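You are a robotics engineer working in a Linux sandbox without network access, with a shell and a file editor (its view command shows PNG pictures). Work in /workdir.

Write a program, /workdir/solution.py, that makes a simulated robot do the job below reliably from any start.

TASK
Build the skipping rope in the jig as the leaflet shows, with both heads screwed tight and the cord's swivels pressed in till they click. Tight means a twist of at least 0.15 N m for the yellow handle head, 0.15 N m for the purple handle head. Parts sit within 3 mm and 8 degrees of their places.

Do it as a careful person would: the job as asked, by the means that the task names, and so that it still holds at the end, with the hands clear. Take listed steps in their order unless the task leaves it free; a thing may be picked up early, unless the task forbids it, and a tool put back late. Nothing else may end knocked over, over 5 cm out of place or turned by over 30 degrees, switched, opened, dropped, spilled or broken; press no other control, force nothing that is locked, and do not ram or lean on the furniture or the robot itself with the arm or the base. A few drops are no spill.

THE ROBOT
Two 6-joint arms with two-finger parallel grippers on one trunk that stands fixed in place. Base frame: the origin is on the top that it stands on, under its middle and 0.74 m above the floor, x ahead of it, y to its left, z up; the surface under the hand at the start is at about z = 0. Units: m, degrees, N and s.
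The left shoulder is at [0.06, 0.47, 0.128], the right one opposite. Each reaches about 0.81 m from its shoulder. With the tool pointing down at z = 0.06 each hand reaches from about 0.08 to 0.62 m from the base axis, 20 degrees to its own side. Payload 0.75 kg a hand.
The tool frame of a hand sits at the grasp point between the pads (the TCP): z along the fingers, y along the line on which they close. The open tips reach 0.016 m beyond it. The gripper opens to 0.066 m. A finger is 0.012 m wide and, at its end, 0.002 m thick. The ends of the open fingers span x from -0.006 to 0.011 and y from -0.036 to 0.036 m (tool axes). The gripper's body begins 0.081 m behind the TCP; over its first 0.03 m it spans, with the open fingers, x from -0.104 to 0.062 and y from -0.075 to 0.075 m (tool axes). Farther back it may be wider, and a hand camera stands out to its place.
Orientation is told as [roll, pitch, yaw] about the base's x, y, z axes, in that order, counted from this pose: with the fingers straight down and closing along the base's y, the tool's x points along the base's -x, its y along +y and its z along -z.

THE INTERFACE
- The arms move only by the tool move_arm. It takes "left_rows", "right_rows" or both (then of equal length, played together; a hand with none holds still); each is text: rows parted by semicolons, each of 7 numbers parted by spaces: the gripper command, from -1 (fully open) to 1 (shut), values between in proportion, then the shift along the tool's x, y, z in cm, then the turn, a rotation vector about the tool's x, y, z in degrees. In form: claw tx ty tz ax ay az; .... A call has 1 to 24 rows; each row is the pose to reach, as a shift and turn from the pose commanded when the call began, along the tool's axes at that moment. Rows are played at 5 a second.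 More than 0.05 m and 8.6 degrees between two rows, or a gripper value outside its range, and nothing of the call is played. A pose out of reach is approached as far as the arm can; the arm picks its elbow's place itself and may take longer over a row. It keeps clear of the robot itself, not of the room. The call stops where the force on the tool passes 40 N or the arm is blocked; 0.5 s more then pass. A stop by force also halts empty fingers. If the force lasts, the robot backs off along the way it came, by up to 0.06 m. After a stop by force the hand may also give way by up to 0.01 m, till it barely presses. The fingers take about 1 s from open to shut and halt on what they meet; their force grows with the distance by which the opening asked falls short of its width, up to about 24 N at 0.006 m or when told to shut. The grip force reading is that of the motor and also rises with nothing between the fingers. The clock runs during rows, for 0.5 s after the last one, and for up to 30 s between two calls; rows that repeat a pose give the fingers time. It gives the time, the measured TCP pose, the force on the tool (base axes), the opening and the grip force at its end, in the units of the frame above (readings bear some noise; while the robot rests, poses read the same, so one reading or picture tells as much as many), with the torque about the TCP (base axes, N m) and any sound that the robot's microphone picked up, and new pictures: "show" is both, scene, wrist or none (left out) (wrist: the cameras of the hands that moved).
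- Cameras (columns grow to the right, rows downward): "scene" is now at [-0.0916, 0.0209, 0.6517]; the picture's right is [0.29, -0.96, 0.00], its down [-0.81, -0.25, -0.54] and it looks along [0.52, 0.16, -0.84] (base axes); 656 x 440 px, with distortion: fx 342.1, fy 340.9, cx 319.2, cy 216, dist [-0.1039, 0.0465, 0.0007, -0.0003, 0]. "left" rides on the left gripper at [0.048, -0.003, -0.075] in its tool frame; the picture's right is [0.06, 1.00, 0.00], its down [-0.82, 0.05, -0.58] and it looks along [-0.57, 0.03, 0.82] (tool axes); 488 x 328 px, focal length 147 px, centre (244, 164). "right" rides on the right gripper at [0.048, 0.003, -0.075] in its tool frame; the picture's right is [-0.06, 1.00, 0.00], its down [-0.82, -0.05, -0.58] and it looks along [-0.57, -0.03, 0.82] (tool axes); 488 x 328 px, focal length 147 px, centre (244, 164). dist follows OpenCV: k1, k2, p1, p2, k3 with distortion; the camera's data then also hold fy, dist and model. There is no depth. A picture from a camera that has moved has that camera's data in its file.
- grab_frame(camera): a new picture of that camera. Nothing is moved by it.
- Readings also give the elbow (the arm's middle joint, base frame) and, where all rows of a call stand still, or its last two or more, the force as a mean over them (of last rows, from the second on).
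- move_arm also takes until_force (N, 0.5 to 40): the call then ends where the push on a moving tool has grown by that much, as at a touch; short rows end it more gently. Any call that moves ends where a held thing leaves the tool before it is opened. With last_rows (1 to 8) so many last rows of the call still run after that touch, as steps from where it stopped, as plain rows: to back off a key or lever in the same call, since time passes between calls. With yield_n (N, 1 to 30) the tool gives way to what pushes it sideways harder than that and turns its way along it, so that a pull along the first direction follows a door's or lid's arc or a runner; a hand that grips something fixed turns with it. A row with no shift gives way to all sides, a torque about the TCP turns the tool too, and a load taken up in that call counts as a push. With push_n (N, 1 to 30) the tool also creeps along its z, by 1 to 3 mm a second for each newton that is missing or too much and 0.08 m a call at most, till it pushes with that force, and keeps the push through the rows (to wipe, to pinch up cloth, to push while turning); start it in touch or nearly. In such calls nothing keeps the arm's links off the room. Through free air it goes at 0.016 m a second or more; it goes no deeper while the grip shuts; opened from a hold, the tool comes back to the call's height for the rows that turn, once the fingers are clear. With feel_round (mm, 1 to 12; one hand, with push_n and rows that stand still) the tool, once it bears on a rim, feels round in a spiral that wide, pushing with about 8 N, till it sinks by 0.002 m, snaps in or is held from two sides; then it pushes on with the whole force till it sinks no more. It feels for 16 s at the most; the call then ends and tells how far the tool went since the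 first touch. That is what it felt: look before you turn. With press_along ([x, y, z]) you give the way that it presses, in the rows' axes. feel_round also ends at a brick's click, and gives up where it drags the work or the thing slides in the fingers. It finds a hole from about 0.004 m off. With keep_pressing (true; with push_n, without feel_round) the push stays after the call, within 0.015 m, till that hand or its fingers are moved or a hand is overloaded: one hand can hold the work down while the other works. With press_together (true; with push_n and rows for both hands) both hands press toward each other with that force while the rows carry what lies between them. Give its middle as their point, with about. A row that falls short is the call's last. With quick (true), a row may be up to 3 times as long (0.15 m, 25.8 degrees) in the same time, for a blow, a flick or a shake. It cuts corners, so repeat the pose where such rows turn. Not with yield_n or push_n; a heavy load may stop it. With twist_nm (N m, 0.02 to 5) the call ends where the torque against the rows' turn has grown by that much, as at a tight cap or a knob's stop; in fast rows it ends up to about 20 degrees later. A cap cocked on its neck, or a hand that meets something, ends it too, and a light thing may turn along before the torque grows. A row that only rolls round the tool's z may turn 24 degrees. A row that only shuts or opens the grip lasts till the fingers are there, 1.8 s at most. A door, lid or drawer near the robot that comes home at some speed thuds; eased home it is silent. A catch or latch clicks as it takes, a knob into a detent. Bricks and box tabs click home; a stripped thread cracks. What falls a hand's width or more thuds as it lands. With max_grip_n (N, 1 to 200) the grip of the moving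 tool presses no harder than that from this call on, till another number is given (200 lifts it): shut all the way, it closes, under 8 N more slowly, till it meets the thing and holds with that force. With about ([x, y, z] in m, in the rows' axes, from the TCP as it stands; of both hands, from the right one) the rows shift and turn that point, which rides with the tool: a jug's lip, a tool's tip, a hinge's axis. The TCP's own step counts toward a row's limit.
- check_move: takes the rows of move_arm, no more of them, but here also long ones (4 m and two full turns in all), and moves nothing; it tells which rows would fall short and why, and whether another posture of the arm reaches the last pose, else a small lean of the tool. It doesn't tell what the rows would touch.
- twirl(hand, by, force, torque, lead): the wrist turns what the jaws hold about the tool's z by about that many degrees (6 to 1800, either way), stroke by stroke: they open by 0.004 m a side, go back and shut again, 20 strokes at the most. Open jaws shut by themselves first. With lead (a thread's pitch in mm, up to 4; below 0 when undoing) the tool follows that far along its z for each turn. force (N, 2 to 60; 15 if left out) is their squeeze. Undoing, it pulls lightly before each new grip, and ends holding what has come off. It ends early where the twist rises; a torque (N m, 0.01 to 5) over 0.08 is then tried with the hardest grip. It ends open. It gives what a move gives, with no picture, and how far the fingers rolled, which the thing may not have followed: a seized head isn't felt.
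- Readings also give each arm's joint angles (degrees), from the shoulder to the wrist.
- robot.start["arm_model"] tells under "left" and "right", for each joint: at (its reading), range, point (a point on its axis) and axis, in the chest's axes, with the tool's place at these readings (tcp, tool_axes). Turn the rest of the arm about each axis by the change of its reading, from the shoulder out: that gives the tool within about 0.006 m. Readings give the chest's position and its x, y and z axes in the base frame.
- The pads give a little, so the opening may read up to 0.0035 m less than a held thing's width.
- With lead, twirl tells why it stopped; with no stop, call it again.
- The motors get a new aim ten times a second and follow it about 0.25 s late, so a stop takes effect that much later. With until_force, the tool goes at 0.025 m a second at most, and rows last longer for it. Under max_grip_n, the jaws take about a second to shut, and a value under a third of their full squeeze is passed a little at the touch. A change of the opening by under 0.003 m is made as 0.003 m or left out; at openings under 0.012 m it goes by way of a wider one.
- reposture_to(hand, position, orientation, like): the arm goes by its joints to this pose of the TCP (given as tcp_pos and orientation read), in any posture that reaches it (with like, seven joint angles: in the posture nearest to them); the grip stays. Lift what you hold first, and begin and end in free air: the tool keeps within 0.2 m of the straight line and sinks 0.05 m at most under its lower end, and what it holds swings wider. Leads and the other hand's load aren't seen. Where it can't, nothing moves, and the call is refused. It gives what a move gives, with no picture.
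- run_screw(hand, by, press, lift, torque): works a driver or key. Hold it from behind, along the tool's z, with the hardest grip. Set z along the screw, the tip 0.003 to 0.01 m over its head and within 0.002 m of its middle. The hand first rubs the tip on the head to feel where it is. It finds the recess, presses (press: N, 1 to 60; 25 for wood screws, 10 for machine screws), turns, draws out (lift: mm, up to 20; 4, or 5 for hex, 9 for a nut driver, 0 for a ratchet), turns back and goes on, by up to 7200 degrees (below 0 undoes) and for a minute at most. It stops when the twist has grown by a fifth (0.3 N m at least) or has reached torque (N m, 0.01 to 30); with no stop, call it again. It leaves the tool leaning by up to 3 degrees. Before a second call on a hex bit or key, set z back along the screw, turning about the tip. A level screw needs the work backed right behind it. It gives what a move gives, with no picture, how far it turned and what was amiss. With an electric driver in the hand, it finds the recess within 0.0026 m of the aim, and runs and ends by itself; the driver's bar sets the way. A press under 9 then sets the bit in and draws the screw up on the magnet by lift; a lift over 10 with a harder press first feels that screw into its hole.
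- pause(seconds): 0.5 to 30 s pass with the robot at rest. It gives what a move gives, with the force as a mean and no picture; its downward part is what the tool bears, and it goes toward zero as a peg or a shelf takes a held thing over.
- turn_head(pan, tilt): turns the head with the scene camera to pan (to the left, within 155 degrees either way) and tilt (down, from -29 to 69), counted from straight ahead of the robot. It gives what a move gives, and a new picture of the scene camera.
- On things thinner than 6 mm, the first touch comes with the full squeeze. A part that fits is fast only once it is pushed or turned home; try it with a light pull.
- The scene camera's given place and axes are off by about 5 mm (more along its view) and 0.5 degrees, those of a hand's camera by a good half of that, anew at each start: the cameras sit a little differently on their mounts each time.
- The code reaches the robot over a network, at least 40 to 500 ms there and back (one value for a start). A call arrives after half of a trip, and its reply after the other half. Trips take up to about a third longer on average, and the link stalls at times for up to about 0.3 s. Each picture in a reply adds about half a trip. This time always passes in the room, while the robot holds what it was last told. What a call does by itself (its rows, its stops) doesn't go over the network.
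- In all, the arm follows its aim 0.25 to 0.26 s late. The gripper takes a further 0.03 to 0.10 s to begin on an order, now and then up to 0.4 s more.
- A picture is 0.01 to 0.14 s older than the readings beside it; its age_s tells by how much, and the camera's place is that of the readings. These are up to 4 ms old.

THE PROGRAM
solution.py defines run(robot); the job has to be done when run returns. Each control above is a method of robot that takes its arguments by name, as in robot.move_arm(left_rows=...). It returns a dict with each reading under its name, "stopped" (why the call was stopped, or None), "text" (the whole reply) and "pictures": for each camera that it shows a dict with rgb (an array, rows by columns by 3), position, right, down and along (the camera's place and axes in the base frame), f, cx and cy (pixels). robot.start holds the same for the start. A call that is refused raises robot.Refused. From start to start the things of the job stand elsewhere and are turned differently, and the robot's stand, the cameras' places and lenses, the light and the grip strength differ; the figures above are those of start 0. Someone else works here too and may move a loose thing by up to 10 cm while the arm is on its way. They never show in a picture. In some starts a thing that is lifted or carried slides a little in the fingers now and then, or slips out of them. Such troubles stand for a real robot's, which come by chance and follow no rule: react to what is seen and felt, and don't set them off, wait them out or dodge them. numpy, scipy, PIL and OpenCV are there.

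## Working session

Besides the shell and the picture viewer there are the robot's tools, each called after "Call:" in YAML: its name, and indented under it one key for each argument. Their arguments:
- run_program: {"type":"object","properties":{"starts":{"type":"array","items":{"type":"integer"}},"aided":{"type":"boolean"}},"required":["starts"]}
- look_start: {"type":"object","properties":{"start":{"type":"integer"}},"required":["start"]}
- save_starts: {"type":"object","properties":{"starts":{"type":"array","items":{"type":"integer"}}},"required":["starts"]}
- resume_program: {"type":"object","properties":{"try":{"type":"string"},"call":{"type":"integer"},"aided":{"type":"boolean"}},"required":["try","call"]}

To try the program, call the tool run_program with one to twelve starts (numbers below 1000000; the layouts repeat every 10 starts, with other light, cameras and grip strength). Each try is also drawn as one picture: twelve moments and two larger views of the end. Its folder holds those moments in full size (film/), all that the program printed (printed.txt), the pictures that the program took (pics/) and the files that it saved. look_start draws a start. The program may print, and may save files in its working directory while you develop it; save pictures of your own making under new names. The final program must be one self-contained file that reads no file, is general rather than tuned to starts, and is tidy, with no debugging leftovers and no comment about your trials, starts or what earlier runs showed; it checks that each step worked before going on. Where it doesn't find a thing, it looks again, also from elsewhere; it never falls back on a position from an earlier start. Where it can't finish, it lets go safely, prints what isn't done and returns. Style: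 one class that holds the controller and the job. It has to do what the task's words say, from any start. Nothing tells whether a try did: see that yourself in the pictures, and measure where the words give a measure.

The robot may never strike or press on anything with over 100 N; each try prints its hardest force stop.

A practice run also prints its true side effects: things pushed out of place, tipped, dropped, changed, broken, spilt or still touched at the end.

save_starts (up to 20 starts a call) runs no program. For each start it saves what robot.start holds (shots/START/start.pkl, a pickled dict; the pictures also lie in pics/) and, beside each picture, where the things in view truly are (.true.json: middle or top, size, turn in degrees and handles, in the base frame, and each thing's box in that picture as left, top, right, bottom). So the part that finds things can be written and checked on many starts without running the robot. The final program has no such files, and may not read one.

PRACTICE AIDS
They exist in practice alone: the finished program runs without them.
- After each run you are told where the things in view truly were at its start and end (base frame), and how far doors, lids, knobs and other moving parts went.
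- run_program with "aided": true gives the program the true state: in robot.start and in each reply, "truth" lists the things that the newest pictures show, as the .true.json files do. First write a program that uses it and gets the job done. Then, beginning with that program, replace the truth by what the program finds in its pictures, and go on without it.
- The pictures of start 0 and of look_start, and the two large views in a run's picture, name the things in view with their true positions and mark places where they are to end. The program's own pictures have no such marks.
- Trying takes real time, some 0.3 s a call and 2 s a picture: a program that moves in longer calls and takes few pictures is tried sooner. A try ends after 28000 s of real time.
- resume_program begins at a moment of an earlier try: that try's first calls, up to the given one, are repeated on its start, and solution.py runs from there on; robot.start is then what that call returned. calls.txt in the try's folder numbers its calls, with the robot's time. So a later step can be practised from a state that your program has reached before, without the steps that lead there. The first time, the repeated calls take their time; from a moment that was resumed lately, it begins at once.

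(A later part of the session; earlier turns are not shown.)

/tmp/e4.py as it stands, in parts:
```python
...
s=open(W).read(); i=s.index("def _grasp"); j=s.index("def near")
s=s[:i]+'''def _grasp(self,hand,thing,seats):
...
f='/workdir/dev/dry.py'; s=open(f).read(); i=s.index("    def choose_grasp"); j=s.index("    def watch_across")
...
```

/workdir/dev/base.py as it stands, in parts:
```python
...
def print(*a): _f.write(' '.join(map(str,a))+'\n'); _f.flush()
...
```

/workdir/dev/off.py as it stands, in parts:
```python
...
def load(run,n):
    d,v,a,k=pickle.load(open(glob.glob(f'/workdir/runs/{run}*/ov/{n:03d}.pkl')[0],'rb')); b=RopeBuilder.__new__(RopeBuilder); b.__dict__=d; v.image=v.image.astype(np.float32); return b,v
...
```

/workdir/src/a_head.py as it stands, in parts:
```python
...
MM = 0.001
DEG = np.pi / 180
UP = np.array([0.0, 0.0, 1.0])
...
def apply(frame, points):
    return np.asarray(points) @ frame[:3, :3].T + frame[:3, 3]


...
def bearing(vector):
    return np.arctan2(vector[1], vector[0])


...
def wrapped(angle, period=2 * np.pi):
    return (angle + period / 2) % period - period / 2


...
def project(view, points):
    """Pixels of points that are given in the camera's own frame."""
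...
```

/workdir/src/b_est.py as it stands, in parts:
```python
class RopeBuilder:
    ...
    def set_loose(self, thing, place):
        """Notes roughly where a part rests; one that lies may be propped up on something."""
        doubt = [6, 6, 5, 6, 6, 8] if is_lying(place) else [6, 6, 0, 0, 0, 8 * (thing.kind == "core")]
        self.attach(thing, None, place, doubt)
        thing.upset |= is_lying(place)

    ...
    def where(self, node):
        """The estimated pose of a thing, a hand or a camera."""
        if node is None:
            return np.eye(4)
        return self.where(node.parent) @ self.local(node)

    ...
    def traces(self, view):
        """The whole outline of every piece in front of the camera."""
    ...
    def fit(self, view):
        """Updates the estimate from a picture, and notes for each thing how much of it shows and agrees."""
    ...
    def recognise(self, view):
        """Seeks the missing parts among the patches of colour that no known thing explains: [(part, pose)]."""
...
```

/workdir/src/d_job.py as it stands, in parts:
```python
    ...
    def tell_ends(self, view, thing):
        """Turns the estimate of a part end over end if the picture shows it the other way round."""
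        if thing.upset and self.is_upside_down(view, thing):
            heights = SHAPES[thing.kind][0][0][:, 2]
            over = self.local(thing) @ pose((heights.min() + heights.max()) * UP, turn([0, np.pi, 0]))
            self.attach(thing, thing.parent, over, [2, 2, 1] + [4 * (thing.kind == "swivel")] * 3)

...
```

```bash
cd /workdir && sed -n 1,300p src/d_job.py
```

```text
    # ----------------------------------------------------------------- looking

    def park(self, hand):
        """Takes a hand up and to its own side, out of the scene camera's way."""
        spot = hand.pivots[0] * [1, 1, 0] + ((0.17, 0.13, 0.24) if hand is self.left else (0.24, 0.1, 0.24))
        if length(self.where(hand)[:3, 3] - spot) > 20 * MM:
            self.travel(hand, self.outward(hand, spot))

    def clear_view(self, hand):
        """Parks both hands; the given one first rises straight up, as something unknown may stand beside it."""
        tool = self.where(hand)
        self.glide(hand, self.within_reach(hand, raised(tool, max(0, 0.2 - tool[2, 3]))))
        for each in self.hands:
            self.park(each)

    def make_way(self, hand, tool):
        """Parks a hand unless the other, going to a tool pose, will stay well on its own side."""
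        ahead = (self.where(hand)[1, 3] - apply(tool, [0 * UP, -0.15 * UP])[:, 1]) * np.sign(hand.pivots[0, 1])
        if ahead.min() < 0.19:
            self.park(hand)

    def watch_jig(self):
        """Places the right hand so that its camera sees the handles from the side."""
        spot = apply(self.where(self.jig), (0.16, -0.11, 0.19))
        if length(self.where(self.right)[:3, 3] - spot) > 20 * MM:
            self.travel(self.right, pointing(spot, bearing(self.where(self.jig)[:3, 3] - spot), 50 * DEG))

    def watch_across(self, hand, worker):
        """Places a hand so that its camera sees the other hand's fingers from near by and from their side."""
        work, body, obstacles = self.where(worker), self.body(hand, OPEN), self.obstacles(hand)
        taken, options = KDTree(apply(work, self.body(worker, OPEN))), []
        for turned, distance in itertools.product(range(-30, 31, 15), (0.11, 0.14, 0.17, 0.21, 0.25)):
            tool = self.outward(hand, np.r_[work[:2, 3], 0.2], turned, 50)
            tool = pose(distance * np.cross(UP, tool[:3, 1])) @ tool
            if taken.query(apply(tool, body))[0].min() > 35 * MM:
                cost = self.cost(hand, tool, body, obstacles, 30 * MM)
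                options.append((cost + 20 * distance + 4 * (tool[:, 1] @ work[:, 1]) ** 2, tool))
        cost, tool = min(options, key=lambda option: option[0], default=(np.inf, None))
        if cost < np.inf:
            self.set_jaws(hand, OPEN)
            self.travel(hand, tool)

    def survey(self):
        """Finds everything, and learns the arms' errors by looking at it from several sides."""
        for hand in self.hands:
            tool = self.where(hand)
            inward = 0.1 * (hand.pivots[0] - tool[:3, 3])
            self.glide(hand, pose((*inward[:2], max(0, 0.23 - tool[2, 3]))) @ tool)
            self.park(hand)
        for pan in (20, 0, 40, -20):
            self.take_readings(self.robot.turn_head(pan=pan, tilt=56))
            view = self.snap(self.overview)
            for fixture in (self.jig, self.rack):
                if not fixture.found:
                    self.find_fixture(view, fixture)
            self.furniture += self.boards(view, self.unexplained(view)) * self.jig.found
            if self.jig.found and self.rack.found:
                break
        else:
            raise RuntimeError("the jig or the rack is nowhere to be seen")
        for thing in self.things:
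            if (thing.kind, thing.colour) in RACK_SLOTS:
                slot = pose(np.multiply(RACK_SLOTS[thing.kind, thing.colour], MM))
                self.attach(thing, self.rack, slot, [0.5, 0.5, 0.2, 0.5, 0.5, 0])
        self.look(self.overview)
        self.look(self.left.camera)
        jig, rack = self.where(self.jig)[:3, 3], self.where(self.rack)[:3, 3]
        parts = (jig + self.left.pivots[0] * [1, 1, 0]) / 2 + (0.1, 0.08, 0)
        for hand, spot, turned, lean in [
                (self.left, parts + (0, 0.08, 0.17), 20, 0), (self.left, parts + (0.03, -0.04, 0.12), 0, 0),
                (self.left, parts + (-0.02, -0.08, 0.16), -70, 0), (self.left, jig + (0, 0.03, 0.12), 40, 0),
                (self.left, jig + (-0.02, 0.05, 0.12), 0, 25), (self.left, parts + (0, 0, 0.2), 0, 0),
                (self.right, rack + (0.02, -0.04, 0.22), -30, 0), (self.right, rack + (0, 0, 0.19), 45, 0)]:
            self.travel(hand, self.outward(hand, spot, turned, lean))
            self.look(hand.camera)
        self.park(self.right)

    def lookouts(self, hand):
        """Brings one camera after another to a place from where it may see a missing part."""
        yield hand.camera
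        self.clear_view(hand)
        yield self.overview
        for each in (hand, self.other(hand)):
            self.set_jaws(each, OPEN)
            for reach, swing in itertools.product((0.3, 0.42, 0.2), (30, 55, 80, 0, -30)):
                tool = self.outward(each, self.around(each, reach, swing) + 0.2 * UP)
                if self.cost(each, tool, self.body(each, OPEN), self.obstacles(each)) < 3:
                    self.travel(each, tool)
                    yield each.camera
            self.park(each)

    def find(self, hand, thing):
        """Looks from one place after another until a missing part turns up."""
        cameras = self.lookouts(hand)
        while not thing.found:
            camera = next(cameras, None)
            if camera is None:
                raise RuntimeError(f"the {thing.name} is nowhere to be seen")
            self.look(camera)
            if thing.found and camera.parent is self.other(hand):
                self.park(camera.parent)

    def stays(self, hand, thing):
        """Takes a close look at a part and tells whether it is where it was thought to be."""
        before = self.where(thing)
        self.loosen(thing.slot[:2], 0.5 * MM)
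        view = self.look(hand.camera)
        if thing.support < 0.3 < thing.shown and thing.parent is self.rack:
            self.clear_view(hand)
            self.find_fixture(self.snap(self.overview), self.rack)
            self.look(self.overview)
            if thing.support < 0.3:
                self.lose(thing)
            return False
        if thing.support < 0.3 < thing.shown:
            thing.found, thing.parent = False, None
        elif thing.upset and thing.found and self.is_loose(thing) and thing.kind != "core":
            if thing.support < 0.75:
                thing.found = False
                view = self.look(hand.camera)
                thing.found = True
            self.tell_ends(view, thing)
        return thing.found and length(gap(before, self.where(thing))[:3]) < 5 * MM

    def tell_ends(self, view, thing):
        """Turns the estimate of a part end over end if the picture shows it the other way round."""
        if thing.upset and self.is_upside_down(view, thing):
            heights = SHAPES[thing.kind][0][0][:, 2]
            over = self.local(thing) @ pose((heights.min() + heights.max()) * UP, turn([0, np.pi, 0]))
            self.attach(thing, thing.parent, over, [2, 2, 1] + [4 * (thing.kind == "swivel")] * 3)

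    def is_seen(self, hand, thing):
        """Whether a hand's camera, or else another, shows a part where it is thought to be."""
        for camera in (hand.camera, self.other(hand).camera, self.overview):
            view = self.snap(camera)
            before = self.state.copy(), self.covariance.copy()
            self.fit(view)
            if thing.shown > 0.1 and thing.support > 0.55:
                return True
            self.state, self.covariance = before
        return False

    # ---------------------------------------------------------------- handling

    def holds(self, hand, thing, leans, seats=()):
        """Yields the holds with the fingers square across a part that also suit one of its seats: (cost, tool)."""
        grip, place = GRIPS[thing.kind], self.where(thing)
        body, obstacles = self.body(hand, grip.width), self.obstacles(hand, thing, thing.parent)
        height = grip.height * (0.87 if is_lying(place) else 1)
        for lean, heading in itertools.product(leans, grip.headings if seats else ALL_ROUND):
            tool = self.off_table(place @ pointing(height * UP, heading * DEG, lean * DEG), grip.short)
            if tool[2, 2] < -0.45 and abs(tool[2, 1]) < 0.2:
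                cost = self.cost(hand, tool, body, obstacles)
                if cost < np.inf and seats:
                    cost += min(self.cost(hand, seat @ np.linalg.inv(place) @ tool, body, obstacles) for seat in seats)
                    cost += ((heading - 90) / 42) ** 6 * (grip.headings != ALL_ROUND)
                yield cost + abs(lean - grip.leans[0]) / 60 + 50 * tool[2, 1] ** 2, tool

    def rough_holds(self, hand, thing):
        """Yields the holds from any side, with wider jaws, that are only good for moving a part: (cost, tool)."""
        grip, place = GRIPS[thing.kind], self.where(thing)
        body, obstacles = self.body(hand, grip.width + WIDER), self.obstacles(hand)
        shares = (1,) if not is_lying(place) else (0.9, 0.45, 1.25) if thing.kind == "core" else (0.9, 0.6, 1.2)
        for share, lean, heading in itertools.product(shares, (0, -20, 25, 45), ALL_ROUND):
            tool = self.off_table(pointing(apply(place, share * grip.height * UP), heading * DEG, lean * DEG), grip.short)
            askew = (tool[:, 1] @ place[:, 2]) ** 2
            if askew < 0.2 or thing.kind != "core":
                flaws = abs(lean) / 60 + askew * (11 - 10 * askew) + 4 * abs(share - shares[0])
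                yield self.cost(hand, tool, body, obstacles) + flaws, tool

    @staticmethod
    def off_table(tool, short):
        """A tool pose drawn back along the fingers by that much, or by what keeps their tips off the table."""
        tool = tool @ pose(-np.clip((23 * MM - tool[2, 3]) / max(-tool[2, 2], 0.4), short, 10 * MM) * UP)
        return raised(tool, max(0, 2 * MM - apply(tool, JAW)[:, 2].min()))

    def first_clear(self, hand, options):
        """Of (cost, tool pose, ...) options the cheapest that keeps off the robot's body: its first pose, or None."""
        for cost, *tools in sorted(options, key=lambda option: option[0]):
            if cost < np.inf and all(self.clears_robot(hand, tool @ pose(-STAND_OFF * UP), 8 * MM)
                                     and self.clears_robot(hand, tool, 3 * MM) for tool in tools):
                return tools[0]
        return None

    def choose_grasp(self, hand, thing, seats):
        """The hand, jaws' width and tool pose to take a part: ready for use, else to set it upright, else to move it."""
        grip, other = GRIPS[thing.kind], self.other(hand)
        ways = [(hand, grip.width, self.holds(hand, thing, grip.leans, seats)),
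                (hand, grip.width, self.holds(hand, thing, (0, -12, -24, 50, 60, -50, -60, 150))),
                (hand, grip.width + WIDER, self.rough_holds(hand, thing)),
                (other, grip.width + WIDER, self.rough_holds(other, thing))]
        for taker, width, options in ways[:None if thing.parent in (None, self.rack) else 1]:
            tool = self.first_clear(taker, options)
            if tool is not None:
                return taker, width, tool
        thing.found = not self.is_loose(thing)
        raise RuntimeError(f"there is no way to take hold of the {thing.name}")

    def grasp(self, worker, thing, seats):
        """Makes one attempt to take hold of a part; returns whether a hand has it."""
        hand, width, tool = self.choose_grasp(worker, thing, seats)
        self.make_way(self.other(hand), tool)
        self.set_jaws(hand, width)
        self.travel(hand, tool @ pose(-STAND_OFF * UP))
        if not self.stays(hand, thing):
            return False
        taker, jaws, tool = self.choose_grasp(worker, thing, seats)
        if taker is not hand or jaws != width:
            return False
        if length(gap(self.where(hand), tool)[3:]) > 5 * DEG:
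            self.travel(hand, tool @ pose(-STAND_OFF * UP))
        self.glide(hand, tool, 15 * MM)
        self.settle(hand, tool)
        self.set_jaws(hand, 0, GRIPS[thing.kind].force)
        self.jolt_rack(thing)
        if self.has_grip(hand):
            lying = is_lying(self.where(thing))
            self.hand_over(thing, hand, [1.5, 1.5, 1.5, 3, 2, 3] if lying else [1, 1.5, 0.5, 1, 0.5, 0])
            spin = self.local(thing)[:3, 2] * 3 * DEG * (thing.kind == "core")
            self.covariance[np.ix_(thing.slot[3:], thing.slot[3:])] += np.outer(spin, spin)
            self.tell_ends(self.look(hand.camera), thing)
            if not (lying and self.is_ready(thing) and thing.support < 0.45):
                return True
        self.lose(thing)
        self.set_jaws(hand, width)
        self.back_off(hand)
        return False

    def fetch(self, hand, thing, seats=()):
        """Takes a part and lifts it; one that lies, or stands awkwardly, is first put down on a free spot."""
        for _ in range(16):
            if thing.parent is hand and self.is_ready(thing):
                return
            if any(thing.parent is each for each in self.hands):
                self.put_down(thing.parent, thing, hand)
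            else:
                self.find(hand, thing)
                if self.grasp(hand, thing, seats):
                    self.glide(thing.parent, raised(self.where(thing.parent), LIFT), 10 * MM)
                    self.jolt_rack(thing)
        raise RuntimeError(f"the {thing.name} could not be picked up")

    def lean_on(self, thing):
        """The tool's lean, in degrees, at which a held part is upright."""
        across, _, along = self.local(thing)[:3, 2]
        return np.arctan2(-across, -along) / DEG

    def is_square(self, thing):
        return abs(self.local(thing)[1, 2]) < 0.25

    def is_ready(self, thing):
        """Whether a part is held so that it can be fitted."""
        leans = GRIPS[thing.kind].leans
        return self.is_square(thing) and min(leans) - 8 < self.lean_on(thing) < max(leans) + 8

    def put_down(self, hand, thing, worker):
        """Stands a held part where the working hand can take it well; if it is not held for that, it is laid there."""
        self.look(hand.camera)
        grip, lean, width = GRIPS[thing.kind], self.lean_on(thing), hand.opening + 16 * MM
        leans = [(20, np.clip(wrapped(lean - 90, 180), -30, 45))]
        if self.is_square(thing) and abs(lean) < 68 and thing.kind != "swivel":
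            leans.append((0, lean if thing.kind == "core" else np.clip(lean, -35, 45)))
        body, obstacles, options = self.body(hand, width), self.obstacles(hand), []
        for (cost, lean), reach, swing, turned in itertools.product(
                leans, np.arange(0.22, 0.6, 0.05), range(-15, 76, 15), (0, 50, -50, 100, -100, 150, -150)):
            tool = self.outward(hand, self.around(hand, reach, swing), turned, lean)
            tool = raised(tool, MM - apply(tool, body)[:, 2].min())
            place = tool @ self.local(thing)
            spot = apply(place, grip.height * UP)
            again = (pointing(spot, bearing(place[:, 2]), -30 * DEG) if is_lying(place)
                     else self.outward(worker, spot, 0, grip.leans[0]))
            cost += self.cost(hand, tool, body, obstacles, 30 * MM) + 2 * length(gap(self.where(hand), tool)[:3])
            if cost < np.inf:
                cost += min(self.cost(worker, again, body, obstacles, 30 * MM), 5 + 20 * length(spot - worker.pivots[0]))
            options.append((cost, tool, again) if hand is worker else (cost, tool))
        tool = self.first_clear(hand, options)
        if tool is None:
            raise RuntimeError(f"there is no room to put down the {thing.name}")
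        self.make_way(self.other(hand), tool)
        self.travel(hand, raised(tool, LIFT))
        if thing.kind == "core" and not is_lying(self.where(thing)):
            self.look(hand.camera)
            tool = self.come_to_rest(thing, tool @ self.local(thing)) @ np.linalg.inv(self.local(thing))
        self.glide(hand, tool, 8 * MM)
        place = self.come_to_rest(thing, self.where(thing))
        self.lose(thing)
        self.set_loose(thing, place)
        self.set_jaws(hand, width)
        self.back_off(hand)
        self.stays(hand, thing)

    @staticmethod
    def come_to_rest(thing, place):
        """The pose that a part takes on the table when it is let go just over it."""
        axis, middle = place[:3, 2], pose(HEIGHT[thing.kind] / 2 * UP)
        tip = np.cross(axis, axis * [1, 1, 0] if is_lying(place) else UP)
        place = moved(place @ middle, np.r_[0, 0, 0, tip]) @ np.linalg.inv(middle)
        return raised(place, -min(apply(place, points)[:, 2].min() for points, _ in SHAPES[thing.kind]))

    def at_ease(self, hand, thing, place, turned=0.0):
```

```bash
cd /workdir && sed -n 300,600p src/d_job.py
```

```text
    def at_ease(self, hand, thing, place, turned=0.0):
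        """A place for a held round part, turned about its axis so that the hand heads outward."""
        heading = bearing(self.outward(hand, place[:3, 3], turned)[:, 1]) - bearing(self.local(thing)[1])
        return place @ standing((0, 0, 0), heading - bearing(place[:, 0]))

    def cost_to_seat(self, hand, thing, base, rest):
        tool = self.where(base) @ rest @ np.linalg.inv(self.local(thing))
        return self.cost(hand, tool, self.body(hand, GRIPS[thing.kind].width), self.obstacles(hand, base))

    def hover(self, hand, thing, mouth, other):
        """Holds a part over the pose that mouth() gives, exactly on the arc along which a dip will lower it."""
        within = GRIPS[thing.kind].aim
        for visit in range(5):
            self.look(hand.camera)
            if not visit or within < MM:
                self.look(other)
            point = self.local(thing)[:3, 3]
            arc = self.levers(hand, point)[1] / self.levers(hand, point)[1, 2]
            error = gap(self.where(thing), mouth())[:3] + HOVER * arc
            if visit and length(error - error[2] * arc) < within and abs(error[2]) < 3 * MM:
                return
            goal = pose(HOVER * arc) @ mouth() @ np.linalg.inv(self.local(thing))
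            if length(error) > 5 * MM or length(gap(self.where(hand), goal)[3:]) > 3 * DEG:
                self.glide(hand, goal, 8 * MM)
            self.settle(hand, goal, point, 0.7 * within, 2.5 * MM)

    def enter(self, hand, thing, mouth, other, lower):
        """Brings a part over the pose that mouth() gives and calls lower(), which tells whether it has gone in.

        If it has caught on the rim, it is tried again a little to one side, or a square one a little turned."""
        self.travel(hand, raised(mouth(), 2 * HOVER) @ np.linalg.inv(self.local(thing)))
        offsets = [spun(angle) for angle in ((0, 4, -4) if thing.kind == "core" else (0, 0))]
        for offset in offsets + [pose(1.2 * MM * spun(angle)[:3, 0]) for angle in (0, 180, 90, 270)]:
            self.hover(hand, thing, lambda: mouth() @ offset, other)
            if lower(gap(mouth(), self.where(thing))[2]):
                return
            self.glide(hand, raised(self.where(hand), HOVER), 8 * MM)
        raise RuntimeError(f"the {thing.name} does not go into place")

    def let_go(self, hand, thing, parent, rest, doubt):
        self.attach(thing, parent, rest, doubt)
        self.set_jaws(hand, GRIPS[thing.kind].width)

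    def back_off(self, hand):
        self.glide(hand, self.within_reach(hand, self.where(hand) @ pose(-STAND_OFF * UP)))

    # ------------------------------------------------------------------- steps

    def set_core(self, hand, core, jig, rest):
        if core.parent is jig:
            return
        rests = [rest @ spun(angle) for angle in (0, 90, 180, 270)]
        self.fetch(hand, core, [self.where(jig) @ rest for rest in rests])
        if core.upset:
            self.find_spin(hand, core)
        rest = min(rests, key=lambda rest: self.cost_to_seat(hand, core, jig, rest))
        self.enter(hand, core, lambda: self.where(jig) @ raised(rest, HEIGHT["jig"] - rest[2, 3]), self.overview,
                   lambda above: self.dip(hand, above + 7 * MM, 8) > above + 4 * MM)
        self.glide(hand, self.where(jig) @ raised(rest, -MM) @ np.linalg.inv(self.local(core)), 5 * MM)
        self.let_go(hand, core, jig, rest, [0.4, 0.4, 0.3, 0.2, 0.2, 0])
        self.back_off(hand)

    def stack(self, hand, thing, core, rest):
        def seat(height):
            return self.at_ease(hand, thing, self.where(core) @ pose(height * UP))

        if thing.parent is core:
            return
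        self.fetch(hand, thing)
        self.watch_jig()
        self.enter(hand, thing, lambda: seat(HEIGHT["core"]), self.right.camera,
                   lambda above: self.dip(hand, above + 5 * MM, 4) > above + 2.5 * MM)
        tool, obstacles = seat(rest[2, 3] + 2 * MM) @ np.linalg.inv(self.local(thing)), self.obstacles(hand)
        while self.room(apply(tool, GRIPPER), obstacles[len(self.furniture):]) < 4.5 * MM:
            tool = raised(tool, MM)
        self.glide(hand, tool, 8 * MM)
        self.let_go(hand, thing, core, rest, [0.6, 0.6, 0.5, 0, 0, 0])

    def surround(self, hand, spot, turned):
        """Puts the open fingers round a handle from above, with the wrist rolled that far."""
        tool = self.outward(hand, spot, turned / DEG)
        if length(gap(self.where(hand), tool)[:3]) > 8 * MM or self.where(hand)[2, 2] > -0.995:
            self.travel(hand, tool)
        else:
            self.roll(hand, turned)
        self.settle(hand, tool, slack=3 * MM)

    def face_display(self, hand, counter, core, rest):
        """Turns the counter on its core till the display faces the front, allowing for the drag of a head yet to come."""
        spot, headless = apply(self.where(counter), 26 * MM * UP), self.heads[core.colour].parent is not core
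        outward = bearing(spot - hand.pivots[0])
        front = wrapped(bearing((self.where(core) @ rest)[:, 1]) + 3.5 * DEG * headless - outward)
        sides = (front + angle * DEG for angle in itertools.cycle((0, 55, 110, -55, -110, -165, -200)))
        turned = next(sides)
        for _ in range(16):
            self.surround(hand, spot, turned)
            facing = self.read_display(self.look(hand.camera), counter)
            if facing is None:
                turned = next(sides)
                continue
            error, turned = wrapped(facing - outward - front), front
            if abs(error) < (2 if headless else 4) * DEG:
                return
            self.surround(hand, spot, np.clip(front + error, -STROKE, STROKE))
            self.set_jaws(hand, 0, 10)
            self.roll(hand, hand.joints[5] * np.sign(hand.axes[5, 2]) - error)
            self.let_go(hand, counter, core, rest, [0.6, 0.6, 0.3, 0, 0, 0])
        raise RuntimeError("the counter's display does not face the front")

    def screw_head(self, hand, head, core, rest):
        def start_thread(above):
            rim = self.where(hand)[2, 3] - above
            self.dip(hand, above + 4 * MM, 4)
            self.roll(hand, -STROKE, 14 * DEG, twist_nm=0.12)
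            self.dip(hand, 3 * MM, 4)
            return self.where(hand)[2, 3] < rim - 2.2 * MM

        def mouth():
            return self.at_ease(hand, head, self.where(core) @ pose(HEIGHT["core"] * UP), STROKE / DEG)

        if head.parent is not core:
            self.fetch(hand, head)
            self.watch_jig()
            self.enter(hand, head, mouth, self.right.camera, start_thread)
        for _ in range(8):
            self.let_go(hand, head, core, rest, [0.2, 0.2, 0.3, 0.3, 0.3, 0])
            self.surround(hand, apply(self.where(head), 30 * MM * UP), STROKE)
            self.set_jaws(hand, 0)
            if self.roll(hand, -STROKE, 14 * DEG, twist_nm=0.12)["stopped"] and self.tighten(hand):
                self.set_jaws(hand, GRIPS["head"].width)
                self.back_off(hand)
                return
        raise RuntimeError(f"the {head.name} does not get tight")

    def tighten(self, hand):
        """Rolls on in small steps till two readings of the wrist average the full twist; returns whether they do."""
        twists = [0]
        while len(twists) < 24 and abs(hand.aim[5]) < 171 * DEG and np.mean(twists[-2:]) < TWIST:
            self.play(hand, [hand.aim - 2 * DEG * np.sign(hand.axes[5, 2]) * np.eye(6)[5]] * 3)
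            twists.append(hand.moment[2])
        return np.mean(twists[-2:]) >= TWIST

    def press_home(self, hand, swivel):
        """Presses a swivel down till it clicks, gripping it higher up if the fingertips bear on the head first."""
        for regrip in (False, True, True):
            if regrip:
                self.set_jaws(hand, hand.opening + 5 * MM)
                place = self.where(swivel)
                self.settle(hand, raised(self.where(hand), 3.5 * MM))
                self.set_jaws(hand, 0)
                self.attach(swivel, hand, np.linalg.inv(self.where(hand)) @ place, [1.5, 1, 1.5, 2, 2, 2])
            if not swivel.clicked:
                self.dip(hand, 12 * MM, 30)
                self.relax(hand)
            if swivel.clicked:
                return
        raise RuntimeError(f"the {swivel.name} has not clicked")

    def press_swivel(self, hand, swivel, head, rest):
        def mouth():
            return self.where(head) @ raised(rest, HEIGHT["head"] - rest[2, 3])

        other = self.other(hand)
        self.park(other)
        if swivel.parent is head:
            if not self.grasp(hand, swivel, [mouth()]):
                raise RuntimeError(f"the {swivel.name} could not be gripped")
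        else:
            self.fetch(hand, swivel, [mouth()])
            rest = rest @ spun(min(range(-180, 180, 15), key=lambda angle: abs(angle) + self.cost_to_seat(
                hand, swivel, head, rest @ spun(angle))))
            over = raised(mouth(), 2 * HOVER) @ np.linalg.inv(self.local(swivel))
            if hand is self.left:       # the cord has to pass behind the other handle
                for along in (0.15, 0.02):
                    self.travel(hand, self.within_reach(hand, pose(self.where(self.jig)[:3, :2] @ (along, 0.06)) @ over))
            self.travel(hand, over)
            self.watch_across(other, hand)
            self.enter(hand, swivel, mouth, other.camera,
                       lambda above: self.dip(hand, above + 5 * MM, 4) > above + 2.5 * MM or swivel.clicked)
        self.press_home(hand, swivel)
        self.let_go(hand, swivel, head, rest, [0.3, 0.3, 0.5, 0.5, 0.5, 0])
        self.park(other)
        self.back_off(hand)

    # --------------------------------------------------------------------- job

    def is_in_place(self, hand, thing):
        """Whether a part is seen in its place; a handle may first have to be eased upright in its pocket."""
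        pocket = min(apply(self.where(self.jig), list(POCKET.values())),
                     key=lambda spot: length(spot - self.where(thing)[:3, 3]))
        if self.is_seen(hand, thing):
            return True
        self.clear_view(hand)
        self.set_jaws(self.left, 56 * MM)
        for turned in (0, 90, 0, 90):
            self.surround(self.left, pocket + 145 * MM * UP, turned * DEG)
            self.set_jaws(self.left, 0, 8)
            self.set_jaws(self.left, 56 * MM)
            if self.is_seen(self.left, thing):
                break
        else:
            self.lose(thing)
        self.park(self.left)
        return thing.found

    def recover(self, hand, thing, base, rest):
        """After a setback: a part that is in its mouth is let go there, and one that has slipped is given up as lost."""
        thing.upset = True
        if thing.parent is self.other(hand):
            hand = thing.parent
        if thing.parent is hand:
            spot = apply(np.linalg.inv(self.where(base)), self.where(thing)[:3, 3])
            aside = length(spot[:2] - rest[:2, 3])
            self.take_readings(self.robot.pause(seconds=2))
            if self.has_grip(hand) and (aside > 10 * MM or spot[2] > HEIGHT[base.kind]):
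                return
            if aside > 20 * MM:
                self.lose(thing)
                self.set_jaws(hand, GRIPS[thing.kind].width)
                return
        if thing.parent is hand or not thing.found:
            self.let_go(hand, thing, base, rest, [0.5, 0.5, 5, 0.5, 0.5, 0])
            self.is_in_place(hand, thing)
        else:
            self.set_jaws(hand, max(hand.jaws, GRIPS[thing.kind].width))

    def install(self, action, hand, thing, base, position):
        """Carries out one step of the leaflet, till the part is seen in its place, square with the jig."""
        rest = standing(position, bearing(self.where(self.jig)[:, 0]) - bearing(self.where(base)[:, 0]))
        trouble = None
        for _ in range(6):
            try:
                if trouble:
                    self.recover(hand, thing, base, rest)
                trouble = None
                action(hand, thing, base, rest)
                if self.is_in_place(hand, thing):
                    return
            except (RuntimeError, self.robot.Refused) as setback:
                trouble = setback
        raise trouble or RuntimeError(f"the {thing.name} is not seen in its place")

    def steps(self):
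        """The arguments of install for each step of the leaflet."""
        displays = {}
        for colour in ("purple", "yellow"):
            yield self.set_core, self.left, self.cores[colour], self.jig, POCKET[colour]
        for colour, kind, tint in STACKING:
            core = self.cores[colour]
            level = FLANGE + sum(HEIGHT[thing.kind] for thing in self.things if thing.parent is core)
            choice = [thing for thing in self.things if thing.name == f"{tint} {kind}" and thing.parent is None]
            thing = min(choice, key=lambda each: length(gap(self.where(each), self.where(core))[:3]) if each.found else 9)
            yield self.stack, self.left, thing, core, level * UP
            if kind == "counter":
                displays[colour] = self.face_display, self.left, thing, core, level * UP
                yield displays[colour]
        for colour in POCKET:
            yield self.screw_head, self.left, self.heads[colour], self.cores[colour], HEAD_SEAT * UP
            if colour in displays:
                yield displays[colour]
        for colour, hand in zip(POCKET, self.hands):
            yield self.press_swivel, hand, self.swivels[colour], self.heads[colour], SWIVEL_SEAT * UP

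    def withdraw(self, hand):
        """Sets down what a hand still holds, and takes it clear of the work."""
        try:
            if self.held(hand):
                self.put_down(hand, self.held(hand), hand)
            self.park(hand)
        except (RuntimeError, self.robot.Refused) as trouble:
            print(f"The {hand.name} hand could not be parked: {trouble}")

    def build(self):
        left_over = [thing for thing in self.things if thing.kind in GRIPS]
        try:
            self.survey()
            for step in self.steps():
                self.install(*step)
                left_over = [thing for thing in left_over if thing is not step[2]]
            self.park(self.right)
            for head in self.heads.values():
                if not self.is_in_place(self.left, head):
                    raise RuntimeError(f"the {head.colour} handle is not seen upright in the jig")
            print("The skipping rope is built.")
        except (RuntimeError, self.robot.Refused) as trouble:
            print(f"Stopped, as {trouble}. Not fitted: {', '.join(thing.name for thing in left_over)}.")
        for hand in sorted(self.hands, key=lambda hand: bool(self.held(hand))):
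            self.withdraw(hand)
```

```bash
cd /workdir && cat dev/wrap.py dev/x8.py dev/x9.py dev/t10.py dev/off.py dev/ed.py
```

```text
# ======================= development wrapper =======================
import pickle, os, time, copy, traceback
np.set_printoptions(precision=1, suppress=True, linewidth=220)
import ctypes
cv2.setNumThreads(1)
    for _n in ('openblas_set_num_threads','openblas_set_num_threads64_','scipy_openblas_set_num_threads','scipy_openblas_set_num_threads64_'):
        try: getattr(ctypes.CDLL(_l),_n)(1)
        except Exception: pass
_f=open('out.txt','w')
def log(*a): _f.write(' '.join(' '.join(map(str,a)).split())+'\n'); _f.flush()
def ps(M): return f'{M[:3,3]*1e3} t{np.array([M[0,2],M[1,2]])/DEG} h{bearing(M[:,0])/DEG:.0f}'
def tilt(frame): return np.arccos(np.clip(frame[2, 2], -1, 1))
class Spy:
    def __init__(s,r): s.r=r; s.n=0; s.start=r.start; s.Refused=r.Refused; s.truth=r.start.get('truth'); s.calls=open('rc.txt','w')
    def __getattr__(s,name):
        def call(**k):
            o=getattr(s.r,name)(**k); s.n+=1
            if o.get('truth') and o.get('pictures'): s.truth=o['truth']
            if 'clock' in o:
                h=k.get('hand') or ('right' if 'right_rows' in k else 'left'); s.last=o
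                extra=[l for l in o['text'].split('\n') if not l.startswith(('clock','left_','right_','chest','head pan','left joints','right joints'))]
                line=f"{s.n} {o['clock']} {name} {h} { {a:b for a,b in k.items() if 'rows' not in a and a!='hand'} } {o[h+'_tcp_pos']} F{o[h+'_ft_force']} M{o[h+'_moment']} w{o[h+'_gripper_width']} g{o[h+'_finger_force']} {extra or ''}"
                s.calls.write(line+'\n'); s.calls.flush()
                if extra or o['stopped'] or name=='twirl' or 'push_n' in k: log('  >',line)
            return o
        return call
class Dev(RopeBuilder):
    def fit(self,view,*a,**k):
        os.makedirs('ov',exist_ok=True); n=self.robot.n
        r=self.robot; self.robot=None; im=view.image; view.image=im.astype(np.float16); pickle.dump((self.__dict__,view,a,k),open(f'ov/{n:03d}.pkl','wb')); self.robot=r; view.image=im
        out=super().fit(view,*a,**k)
        im=cv2.resize(np.clip(view.image[...,::-1],0,255).astype(np.uint8),None,fx=3,fy=3,interpolation=cv2.INTER_CUBIC)
        for o in self.outlines(view):
            e,f=find_edges(view.image,o,1.5)
            for u,g in zip(o.pixels,f): cv2.circle(im,tuple(np.round((u+.5)*3-.5).astype(int).tolist()),1,(0,255,0) if g else (0,0,255),-1)
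        cv2.imwrite(f'ov/{n:03d}.jpg',im)
        log(' look',n,view.camera.name,' '.join(f'{(t.colour or " ")[0]}{t.kind[:3]}:{t.support:.1f}' for t in self.known() if t.shown>.3 and t.support<.5 and length(gap(self.where(view.camera),self.where(t))[:3])<.25),' '.join(f'HELD {t.support:.1f} '+ps(self.local(t)) for t in self.known() if t.parent and t.parent.kind=='hand'))
        return out
    def settle(self,hand,goal,point=(0,0,0),*a,**k):
        n=self.robot.n; r=super().settle(hand,goal,point,*a,**k)
        log(' settle',self.robot.n-n,'calls err',(apply(self.where(hand),point)-apply(goal,point))*1e3,gap(goal,self.where(hand))[3:]/DEG); return r
    def recognise(self,view):
        f=super().recognise(view); log(' missing',[t.name for t in self.things if not t.found][:4],'finds',[(t.name,(p[:2,3]*1e3).round().tolist(),round(tilt(p)/DEG)) for t,p in f][:4],len(f)) if any(not t.found for t in self.things) else 0; return f
    def dip(self,hand,depth,force):
        n=self.robot.n; r=super().dip(hand,depth,force); log(f' dip {depth*1e3:.1f} sunk {r*1e3:.1f} in {self.robot.n-n}',hand.force); return r
    def hover(self,hand,thing,seat,other):
        super().hover(hand,thing,seat,other); log(' hovering',thing.name,gap(seat(),self.where(thing))[:3]*1e3,'at',self.where(thing)[:3,3]*1e3)
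        T=self.robot.truth
        if T:
            for t in (T['things'] if isinstance(T,dict) else T):
                if length(self.where(thing)[:2,3]-t['centre'][:2])<.02 and t['foot_top_z'][1]>.14: log('   TRUE',t['name'],t['centre'],t['yaw'],t['tilt'],t['foot_top_z'])
    def read_display(self,view,c):
        r=super().read_display(view,c); log(' display',self.robot.n,r and round(wrapped(r)/DEG-90,1)); tr(self,'counter'); return r
    def clears_robot(self,hand,tool,m):
        r=super().clears_robot(hand,tool,m)
        if not r: log(' veto',m,ps(tool))
        return r
    def play(self,hand,aims,**k):
        a0,q0=hand.aim.copy(),hand.joints.copy(); r=super().play(hand,aims,**k)
        import sys; pickle.dump((self.robot.n,hand.name,sys._getframe(1).f_code.co_name,a0,q0,np.array(aims),hand.joints.copy(),hand.force,hand.moment,bool(r['stopped'])),open('play.pkl','ab')); return r
    def install(self,action,hand,thing,base,position):
        log('STEP',self.robot.n,thing.name,'on',base.name)
        def act(*a):
            try: action(*a)
            except Exception as e: log('SETBACK',self.robot.n,str(e)[:150],[f.name for f in traceback.extract_tb(e.__traceback__)][1:]); raise
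        super().install(act,hand,thing,base,position); self.mark('done')
    def is_seen(self,hand,thing):
        r=super().is_seen(hand,thing); log(' seen' if r else ' UNSEEN',self.robot.n,thing.name,round(thing.support,2),round(thing.shown,2),ps(self.local(thing)))
        if thing.kind!='ring': tr(self,thing.kind)
        return r
    def tighten(self,hand):
        n,q=self.robot.n,hand.joints[5]; r=super().tighten(hand); log(' tighten',r,self.robot.n-n,f'{q/DEG:.0f} to {hand.joints[5]/DEG:.0f}',hand.moment.tolist()); return r
    def mark(self,name):
        r=self.robot; self.robot=None; pickle.dump(self.__dict__,open(f'ck_{r.n}.pkl','wb')); self.robot=r; log('MARK',name,r.n)
    def calib(self):
        sd=np.sqrt(np.abs(np.diag(self.covariance)))
        for h in self.hands:
            i=np.r_[h.slot,h.camera.slot]; u=np.r_[[1/DEG]*6,[1e3]*6,[1/DEG]*3]
            log(h.name,(self.state[i]*u).round(2).tolist(),'sd',(sd[i]*u).round(2).tolist(),self.state[h.camera.edge_bias].round(2).tolist())
def resume(robot,path):
    b=Dev.__new__(Dev); b.__dict__=pickle.load(open('/workdir/runs/'+path,'rb')); b.robot=Spy(robot); b.robot.n=int(path.split('_')[-1][:-4]); return b
def tr(b,*names):
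    T=b.robot.truth
    if not T: return
    for t in (T['things'] if isinstance(T,dict) else T):
        if any(n in t['name'] for n in names): log('   TRUE',t['name'],t['centre'],'yaw',t['yaw'],'tilt',t['tilt'],t['foot_top_z'])
class Dropper(Dev):
    """Practice only: lets parts go on the way, to exercise the recovery."""
    open_from=None
    def rows(self,hand,aims):
        r=super().rows(hand,aims)
        if self.open_from is not None:
            k=hand.name+'_rows'; R=[x.split() for x in r[k].split(';')]
            for x in R[self.open_from:]: x[0]='-0.6'
            r[k]=';'.join(' '.join(x) for x in R)
        return r
    def play(self,hand,aims,**k):
        t=self.held(hand); names=[f.name for f in traceback.extract_stack()]
        if t and 'travel' in names and 'fetch' not in names and 'withdraw' not in names and self.drops.get(t.kind,0)>getattr(t,'dropped',0):
            P=np.array([self.forward(hand,a)[0][:2,3] for a in aims]); d=length(P-P[0])
            if d[-1]>.06:
                t.dropped=getattr(t,'dropped',0)+1; self.open_from=max(0,int(np.argmax(d>self.rng.uniform(.25,.8)*d[-1]))-1)
                try: super().play(hand,aims[:self.open_from+3],**k)
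                finally: self.open_from=None
                log('DROP',self.robot.n,t.name,ps(self.where(hand))); self.set_jaws(hand,0)
        return super().play(hand,aims,**k)
def _grasp(self,hand,thing,seats):
    t0=time.process_time(); r=None
    try: r=RopeBuilder.choose_grasp(self,hand,thing,seats); return r
    finally:
        if thing.upset or r is None:
            log('grasp',self.robot.n,thing.name,'mid',apply(self.where(thing),HEIGHT[thing.kind]/2*UP)*1e3,'axis',self.where(thing)[:3,2]*10,r and f'{r[0].name} w{r[1]*1e3:.0f} lean{np.arcsin(-r[2][2,0])/DEG:.0f} head{bearing(r[2][:,1])/DEG-90:.0f}',f'{time.process_time()-t0:.0f}s'); near(self,thing)
def near(b,thing):
    T=b.robot.truth
    if not T: return
    T=[t for t in (T['things'] if isinstance(T,dict) else T) if thing.kind in t['name'] and (thing.colour in t['name'] or thing.kind=='counter')]
    if T:
        t=min(T,key=lambda t:length(apply(b.where(thing),HEIGHT[thing.kind]/2*UP)-t['centre'])); log('   true',t['centre'],'yaw',t['yaw'],'tilt',t['tilt'])
def _put(self,hand,thing,w):
    log('put_down',self.robot.n,thing.name,round(self.lean_on(thing))); RopeBuilder.put_down(self,hand,thing,w); near(self,thing)
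Dev.choose_grasp=_grasp; Dev.put_down=_put
def ticket(tag):
    for i in range(99):
        try: os.mkdir(f'/tmp/ticket_{tag}_{i}'); return i
        except FileExistsError: pass
def _ud(self,view,thing):
    r=RopeBuilder.is_upside_down(self,view,thing); log(' ends',self.robot.n,thing.name,'FLIP' if r else 'ok',np.median(self.colours(view, thing, [lathe((5.2, 38)), lathe((10, 38))]).mean(-1), 1) if thing.kind=='head' else ''); return r
Dev.is_upside_down=_ud
def run(robot):
    if robot.start['clock']<1:
        b=Dev(Spy(robot)); b.build(); b.calib(); return
    b=resume(robot,'019_start23/ck_320.pkl')
    for t in b.things: t.clicked=False
    b.back_off(b.left)
    del STACKING[:]
    for s in list(b.steps())[-2:]: b.install(*s)
    for h in b.hands: b.withdraw(h)
def run(robot):
    i=ticket('b'); k=[0,1,2,1,0,1,2,1,0,1][i%10]; log('SCENARIO',k)
    b=Dropper(Spy(robot)); b.rng=np.random.default_rng(i+100); b.drops=[{'core':2},{'swivel':1},{'head':2}][k]
    b.survey(); b.mark('survey')
    del STACKING[:]
    for s in b.steps():
        t=s[2]
        if k==0 and t.kind!='core' or k==2 and t.kind=='swivel': continue
        if not s[3].parent and s[3] is not b.jig or b.robot.n>800: continue
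        try: b.install(*s)
        except (RuntimeError,b.robot.Refused) as e:
            log('FAILED',t.name,e); b.withdraw(s[1])
    for h in b.hands: b.withdraw(h)
exec(open('/workdir/dev/off.py').read())
DBG=[]
for run,n in (('023_start51',215),('023_start51',209),('023_start53',372),('023_start53',367),('023_start53',346)):
    b,v=load(run,n); b.snap=lambda c:v; c=b.held(b.left); h=bearing(b.where(c)[:,0]); b.find_spin(b.left,c); b.fit(v); print(run,n,round(h/DEG),'->',round(bearing(b.where(c)[:,0])/DEG),round(c.support,2))
for run,ns,yaw in (('022_start40',(379,420,427,434),-100),('023_start58',(363,369,375,392,398),-73),('023_start57',(383,392),-102),('023_start52',(530,),-149),('023_start52',(543,551,558,568),-161)):
  for n in ns:
    b,v=load(run,n); b.fallen=True; s=b.swivels['yellow']; s.found=False; s.parent=None; s.upset=True; f=[p for t,p in b.recognise(v) if t is s]
    if not f: print(n,'not recognised'); continue
    b.set_loose(s,f[0]); b.fit(v); b.tell_ends(v,s); b.fit(v)
    print(run,n,'sup',round(s.support,2),'err',round(wrapped(bearing(b.where(s)[:,2])-(yaw+90)*DEG)/DEG),'tilt',round(b.where(s)[2,2]/DEG),np.round(DBG[-1],2))
import pickle,glob,sys,time,json,os
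exec(''.join(open(f).read() for f in sorted(glob.glob('/workdir/src/*.py'))))
np.set_printoptions(precision=2, suppress=True, linewidth=220)
def load(run,n):
    d,v,a,k=pickle.load(open(glob.glob(f'/workdir/runs/{run}*/ov/{n:03d}.pkl')[0],'rb')); b=RopeBuilder.__new__(RopeBuilder); b.__dict__=d; v.image=v.image.astype(np.float32); return b,v
def ps(M): return f'{M[:3,3]*1e3} t{np.array([M[0,2],M[1,2]])/DEG} h{bearing(M[:,0])/DEG:.0f}'
def overlay(b,view,sc=3):
    im=cv2.resize(np.clip(view.image[...,::-1],0,255).astype(np.uint8),None,fx=sc,fy=sc,interpolation=cv2.INTER_CUBIC)
    for o in b.outlines(view):
        e,f=find_edges(view.image,o,1.5)
        for u,g in zip(o.pixels,f): cv2.circle(im,tuple(np.round((u+.5)*sc-.5).astype(int).tolist()),1,(0,255,0) if g else (0,0,255),-1)
    return im
A,B,C,D=['/workdir/src/'+n for n in ('a_head.py','b_est.py','c_move.py','d_job.py')]; W='/workdir/dev/wrap.py'
def sub(f,a,b,cnt=1):
    s=open(f).read(); assert a in s,(f,a); open(f,'w').write(s.replace(a,b,cnt))
def method(f,name,text):
    import re
    s=open(f).read(); i=s.index(f"    def {name}("); m=re.search(r"\n\n    (def |@|# ---)",s[i:])
    j=i+m.start()+1 if m else len(s)
    open(f,'w').write(s[:i]+text.lstrip('\n')+s[j:])
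```

```bash
cd /workdir && cat > dev/t13.py <<'E'
exec(open('/workdir/dev/off.py').read())
DBG=[]
tiles=[]
for run,ns,yaw in (('022_start40',(379,420,427,434),-100),('023_start58',(363,369,375,392,398),-73),('023_start57',(383,392),-102),('023_start52',(530,),-149),('023_start52',(543,551,558,568),-161)):
  for n in ns:
    b,v=load(run,n); b.fallen=True; s=b.swivels['yellow']; s.found=False; s.parent=None; s.upset=True; f=[p for t,p in b.recognise(v) if t is s]
    if not f: print(n,'not recognised'); continue
    b.set_loose(s,f[0]); b.fit(v); b.tell_ends(v,s); b.fit(v)
    err=round(wrapped(bearing(b.where(s)[:,2])-(yaw+90)*DEG)/DEG)
    print(run,n,v.camera.name,'sup',round(s.support,2),'err',err,'tilt',round(b.where(s)[2,2]/DEG),np.round(DBG[-1],2) if DBG else '')
    P=np.linalg.inv(b.where(v.camera))@b.where(s)
    c=project(v,apply(P,18*MM*UP)); sc=5; R=32
    M=np.float32([[sc,0,(R-c[0])*sc],[0,sc,(R-c[1])*sc]])
    im=cv2.warpAffine(np.clip(v.image[...,::-1],0,255).astype(np.uint8),M,(2*R*sc,2*R*sc),flags=cv2.INTER_CUBIC)
    for o in b.traces(v):
        if o.owner is s:
            for u in o.pixels: cv2.circle(im,tuple(np.int32((u-c+R)*sc).tolist()),1,(0,255,0),-1)
    cv2.putText(im,f'{run[-2:]} {n} e{err} s{s.support:.2f}',(3,14),0,.5,(0,0,255)); tiles.append(im)
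while len(tiles)%4: tiles.append(0*tiles[0])
cv2.imwrite('/workdir/v/sw.png',np.vstack([np.hstack(tiles[i:i+4]) for i in range(0,len(tiles),4)]))
E
OMP_NUM_THREADS=1 python3 dev/t13.py
```

```text
022_start40 379 left sup 0.8 err 0 tilt 6 [0.38 0.03]
022_start40 420 right sup 0.9 err 0 tilt 2 [0.42 0.08]
022_start40 427 right sup 0.88 err 0 tilt 5 [0.35 0.14]
022_start40 434 right sup 0.73 err -8 tilt -8 [0.61 0.94]
023_start58 363 left sup 0.61 err -97 tilt 0 [0.04 0.04]
023_start58 369 left sup 0.89 err 3 tilt 6 [0.1  0.43]
023_start58 375 left sup 0.53 err 86 tilt -3 [0.03 0.05]
023_start58 392 left sup 0.68 err -81 tilt 10 [0.05 0.02]
023_start58 398 left sup 0.68 err -81 tilt 9 [0.05 0.03]
023_start57 383 left sup 0.9 err -179 tilt 2 [0.12 0.27]
023_start57 392 left sup 0.83 err 179 tilt -6 [0.04 0.02]
023_start52 530 left sup 0.91 err 179 tilt -4 [0.39 0.09]
023_start52 543 left sup 0.86 err -179 tilt -5 [0.31 0.06]
023_start52 551 left sup 0.9 err -178 tilt -6 [0.36 0.08]
023_start52 558 left sup 0.89 err -178 tilt -2 [0.31 0.12]
023_start52 568 left sup 0.9 err -177 tilt 0 [0.36 0.09]
```

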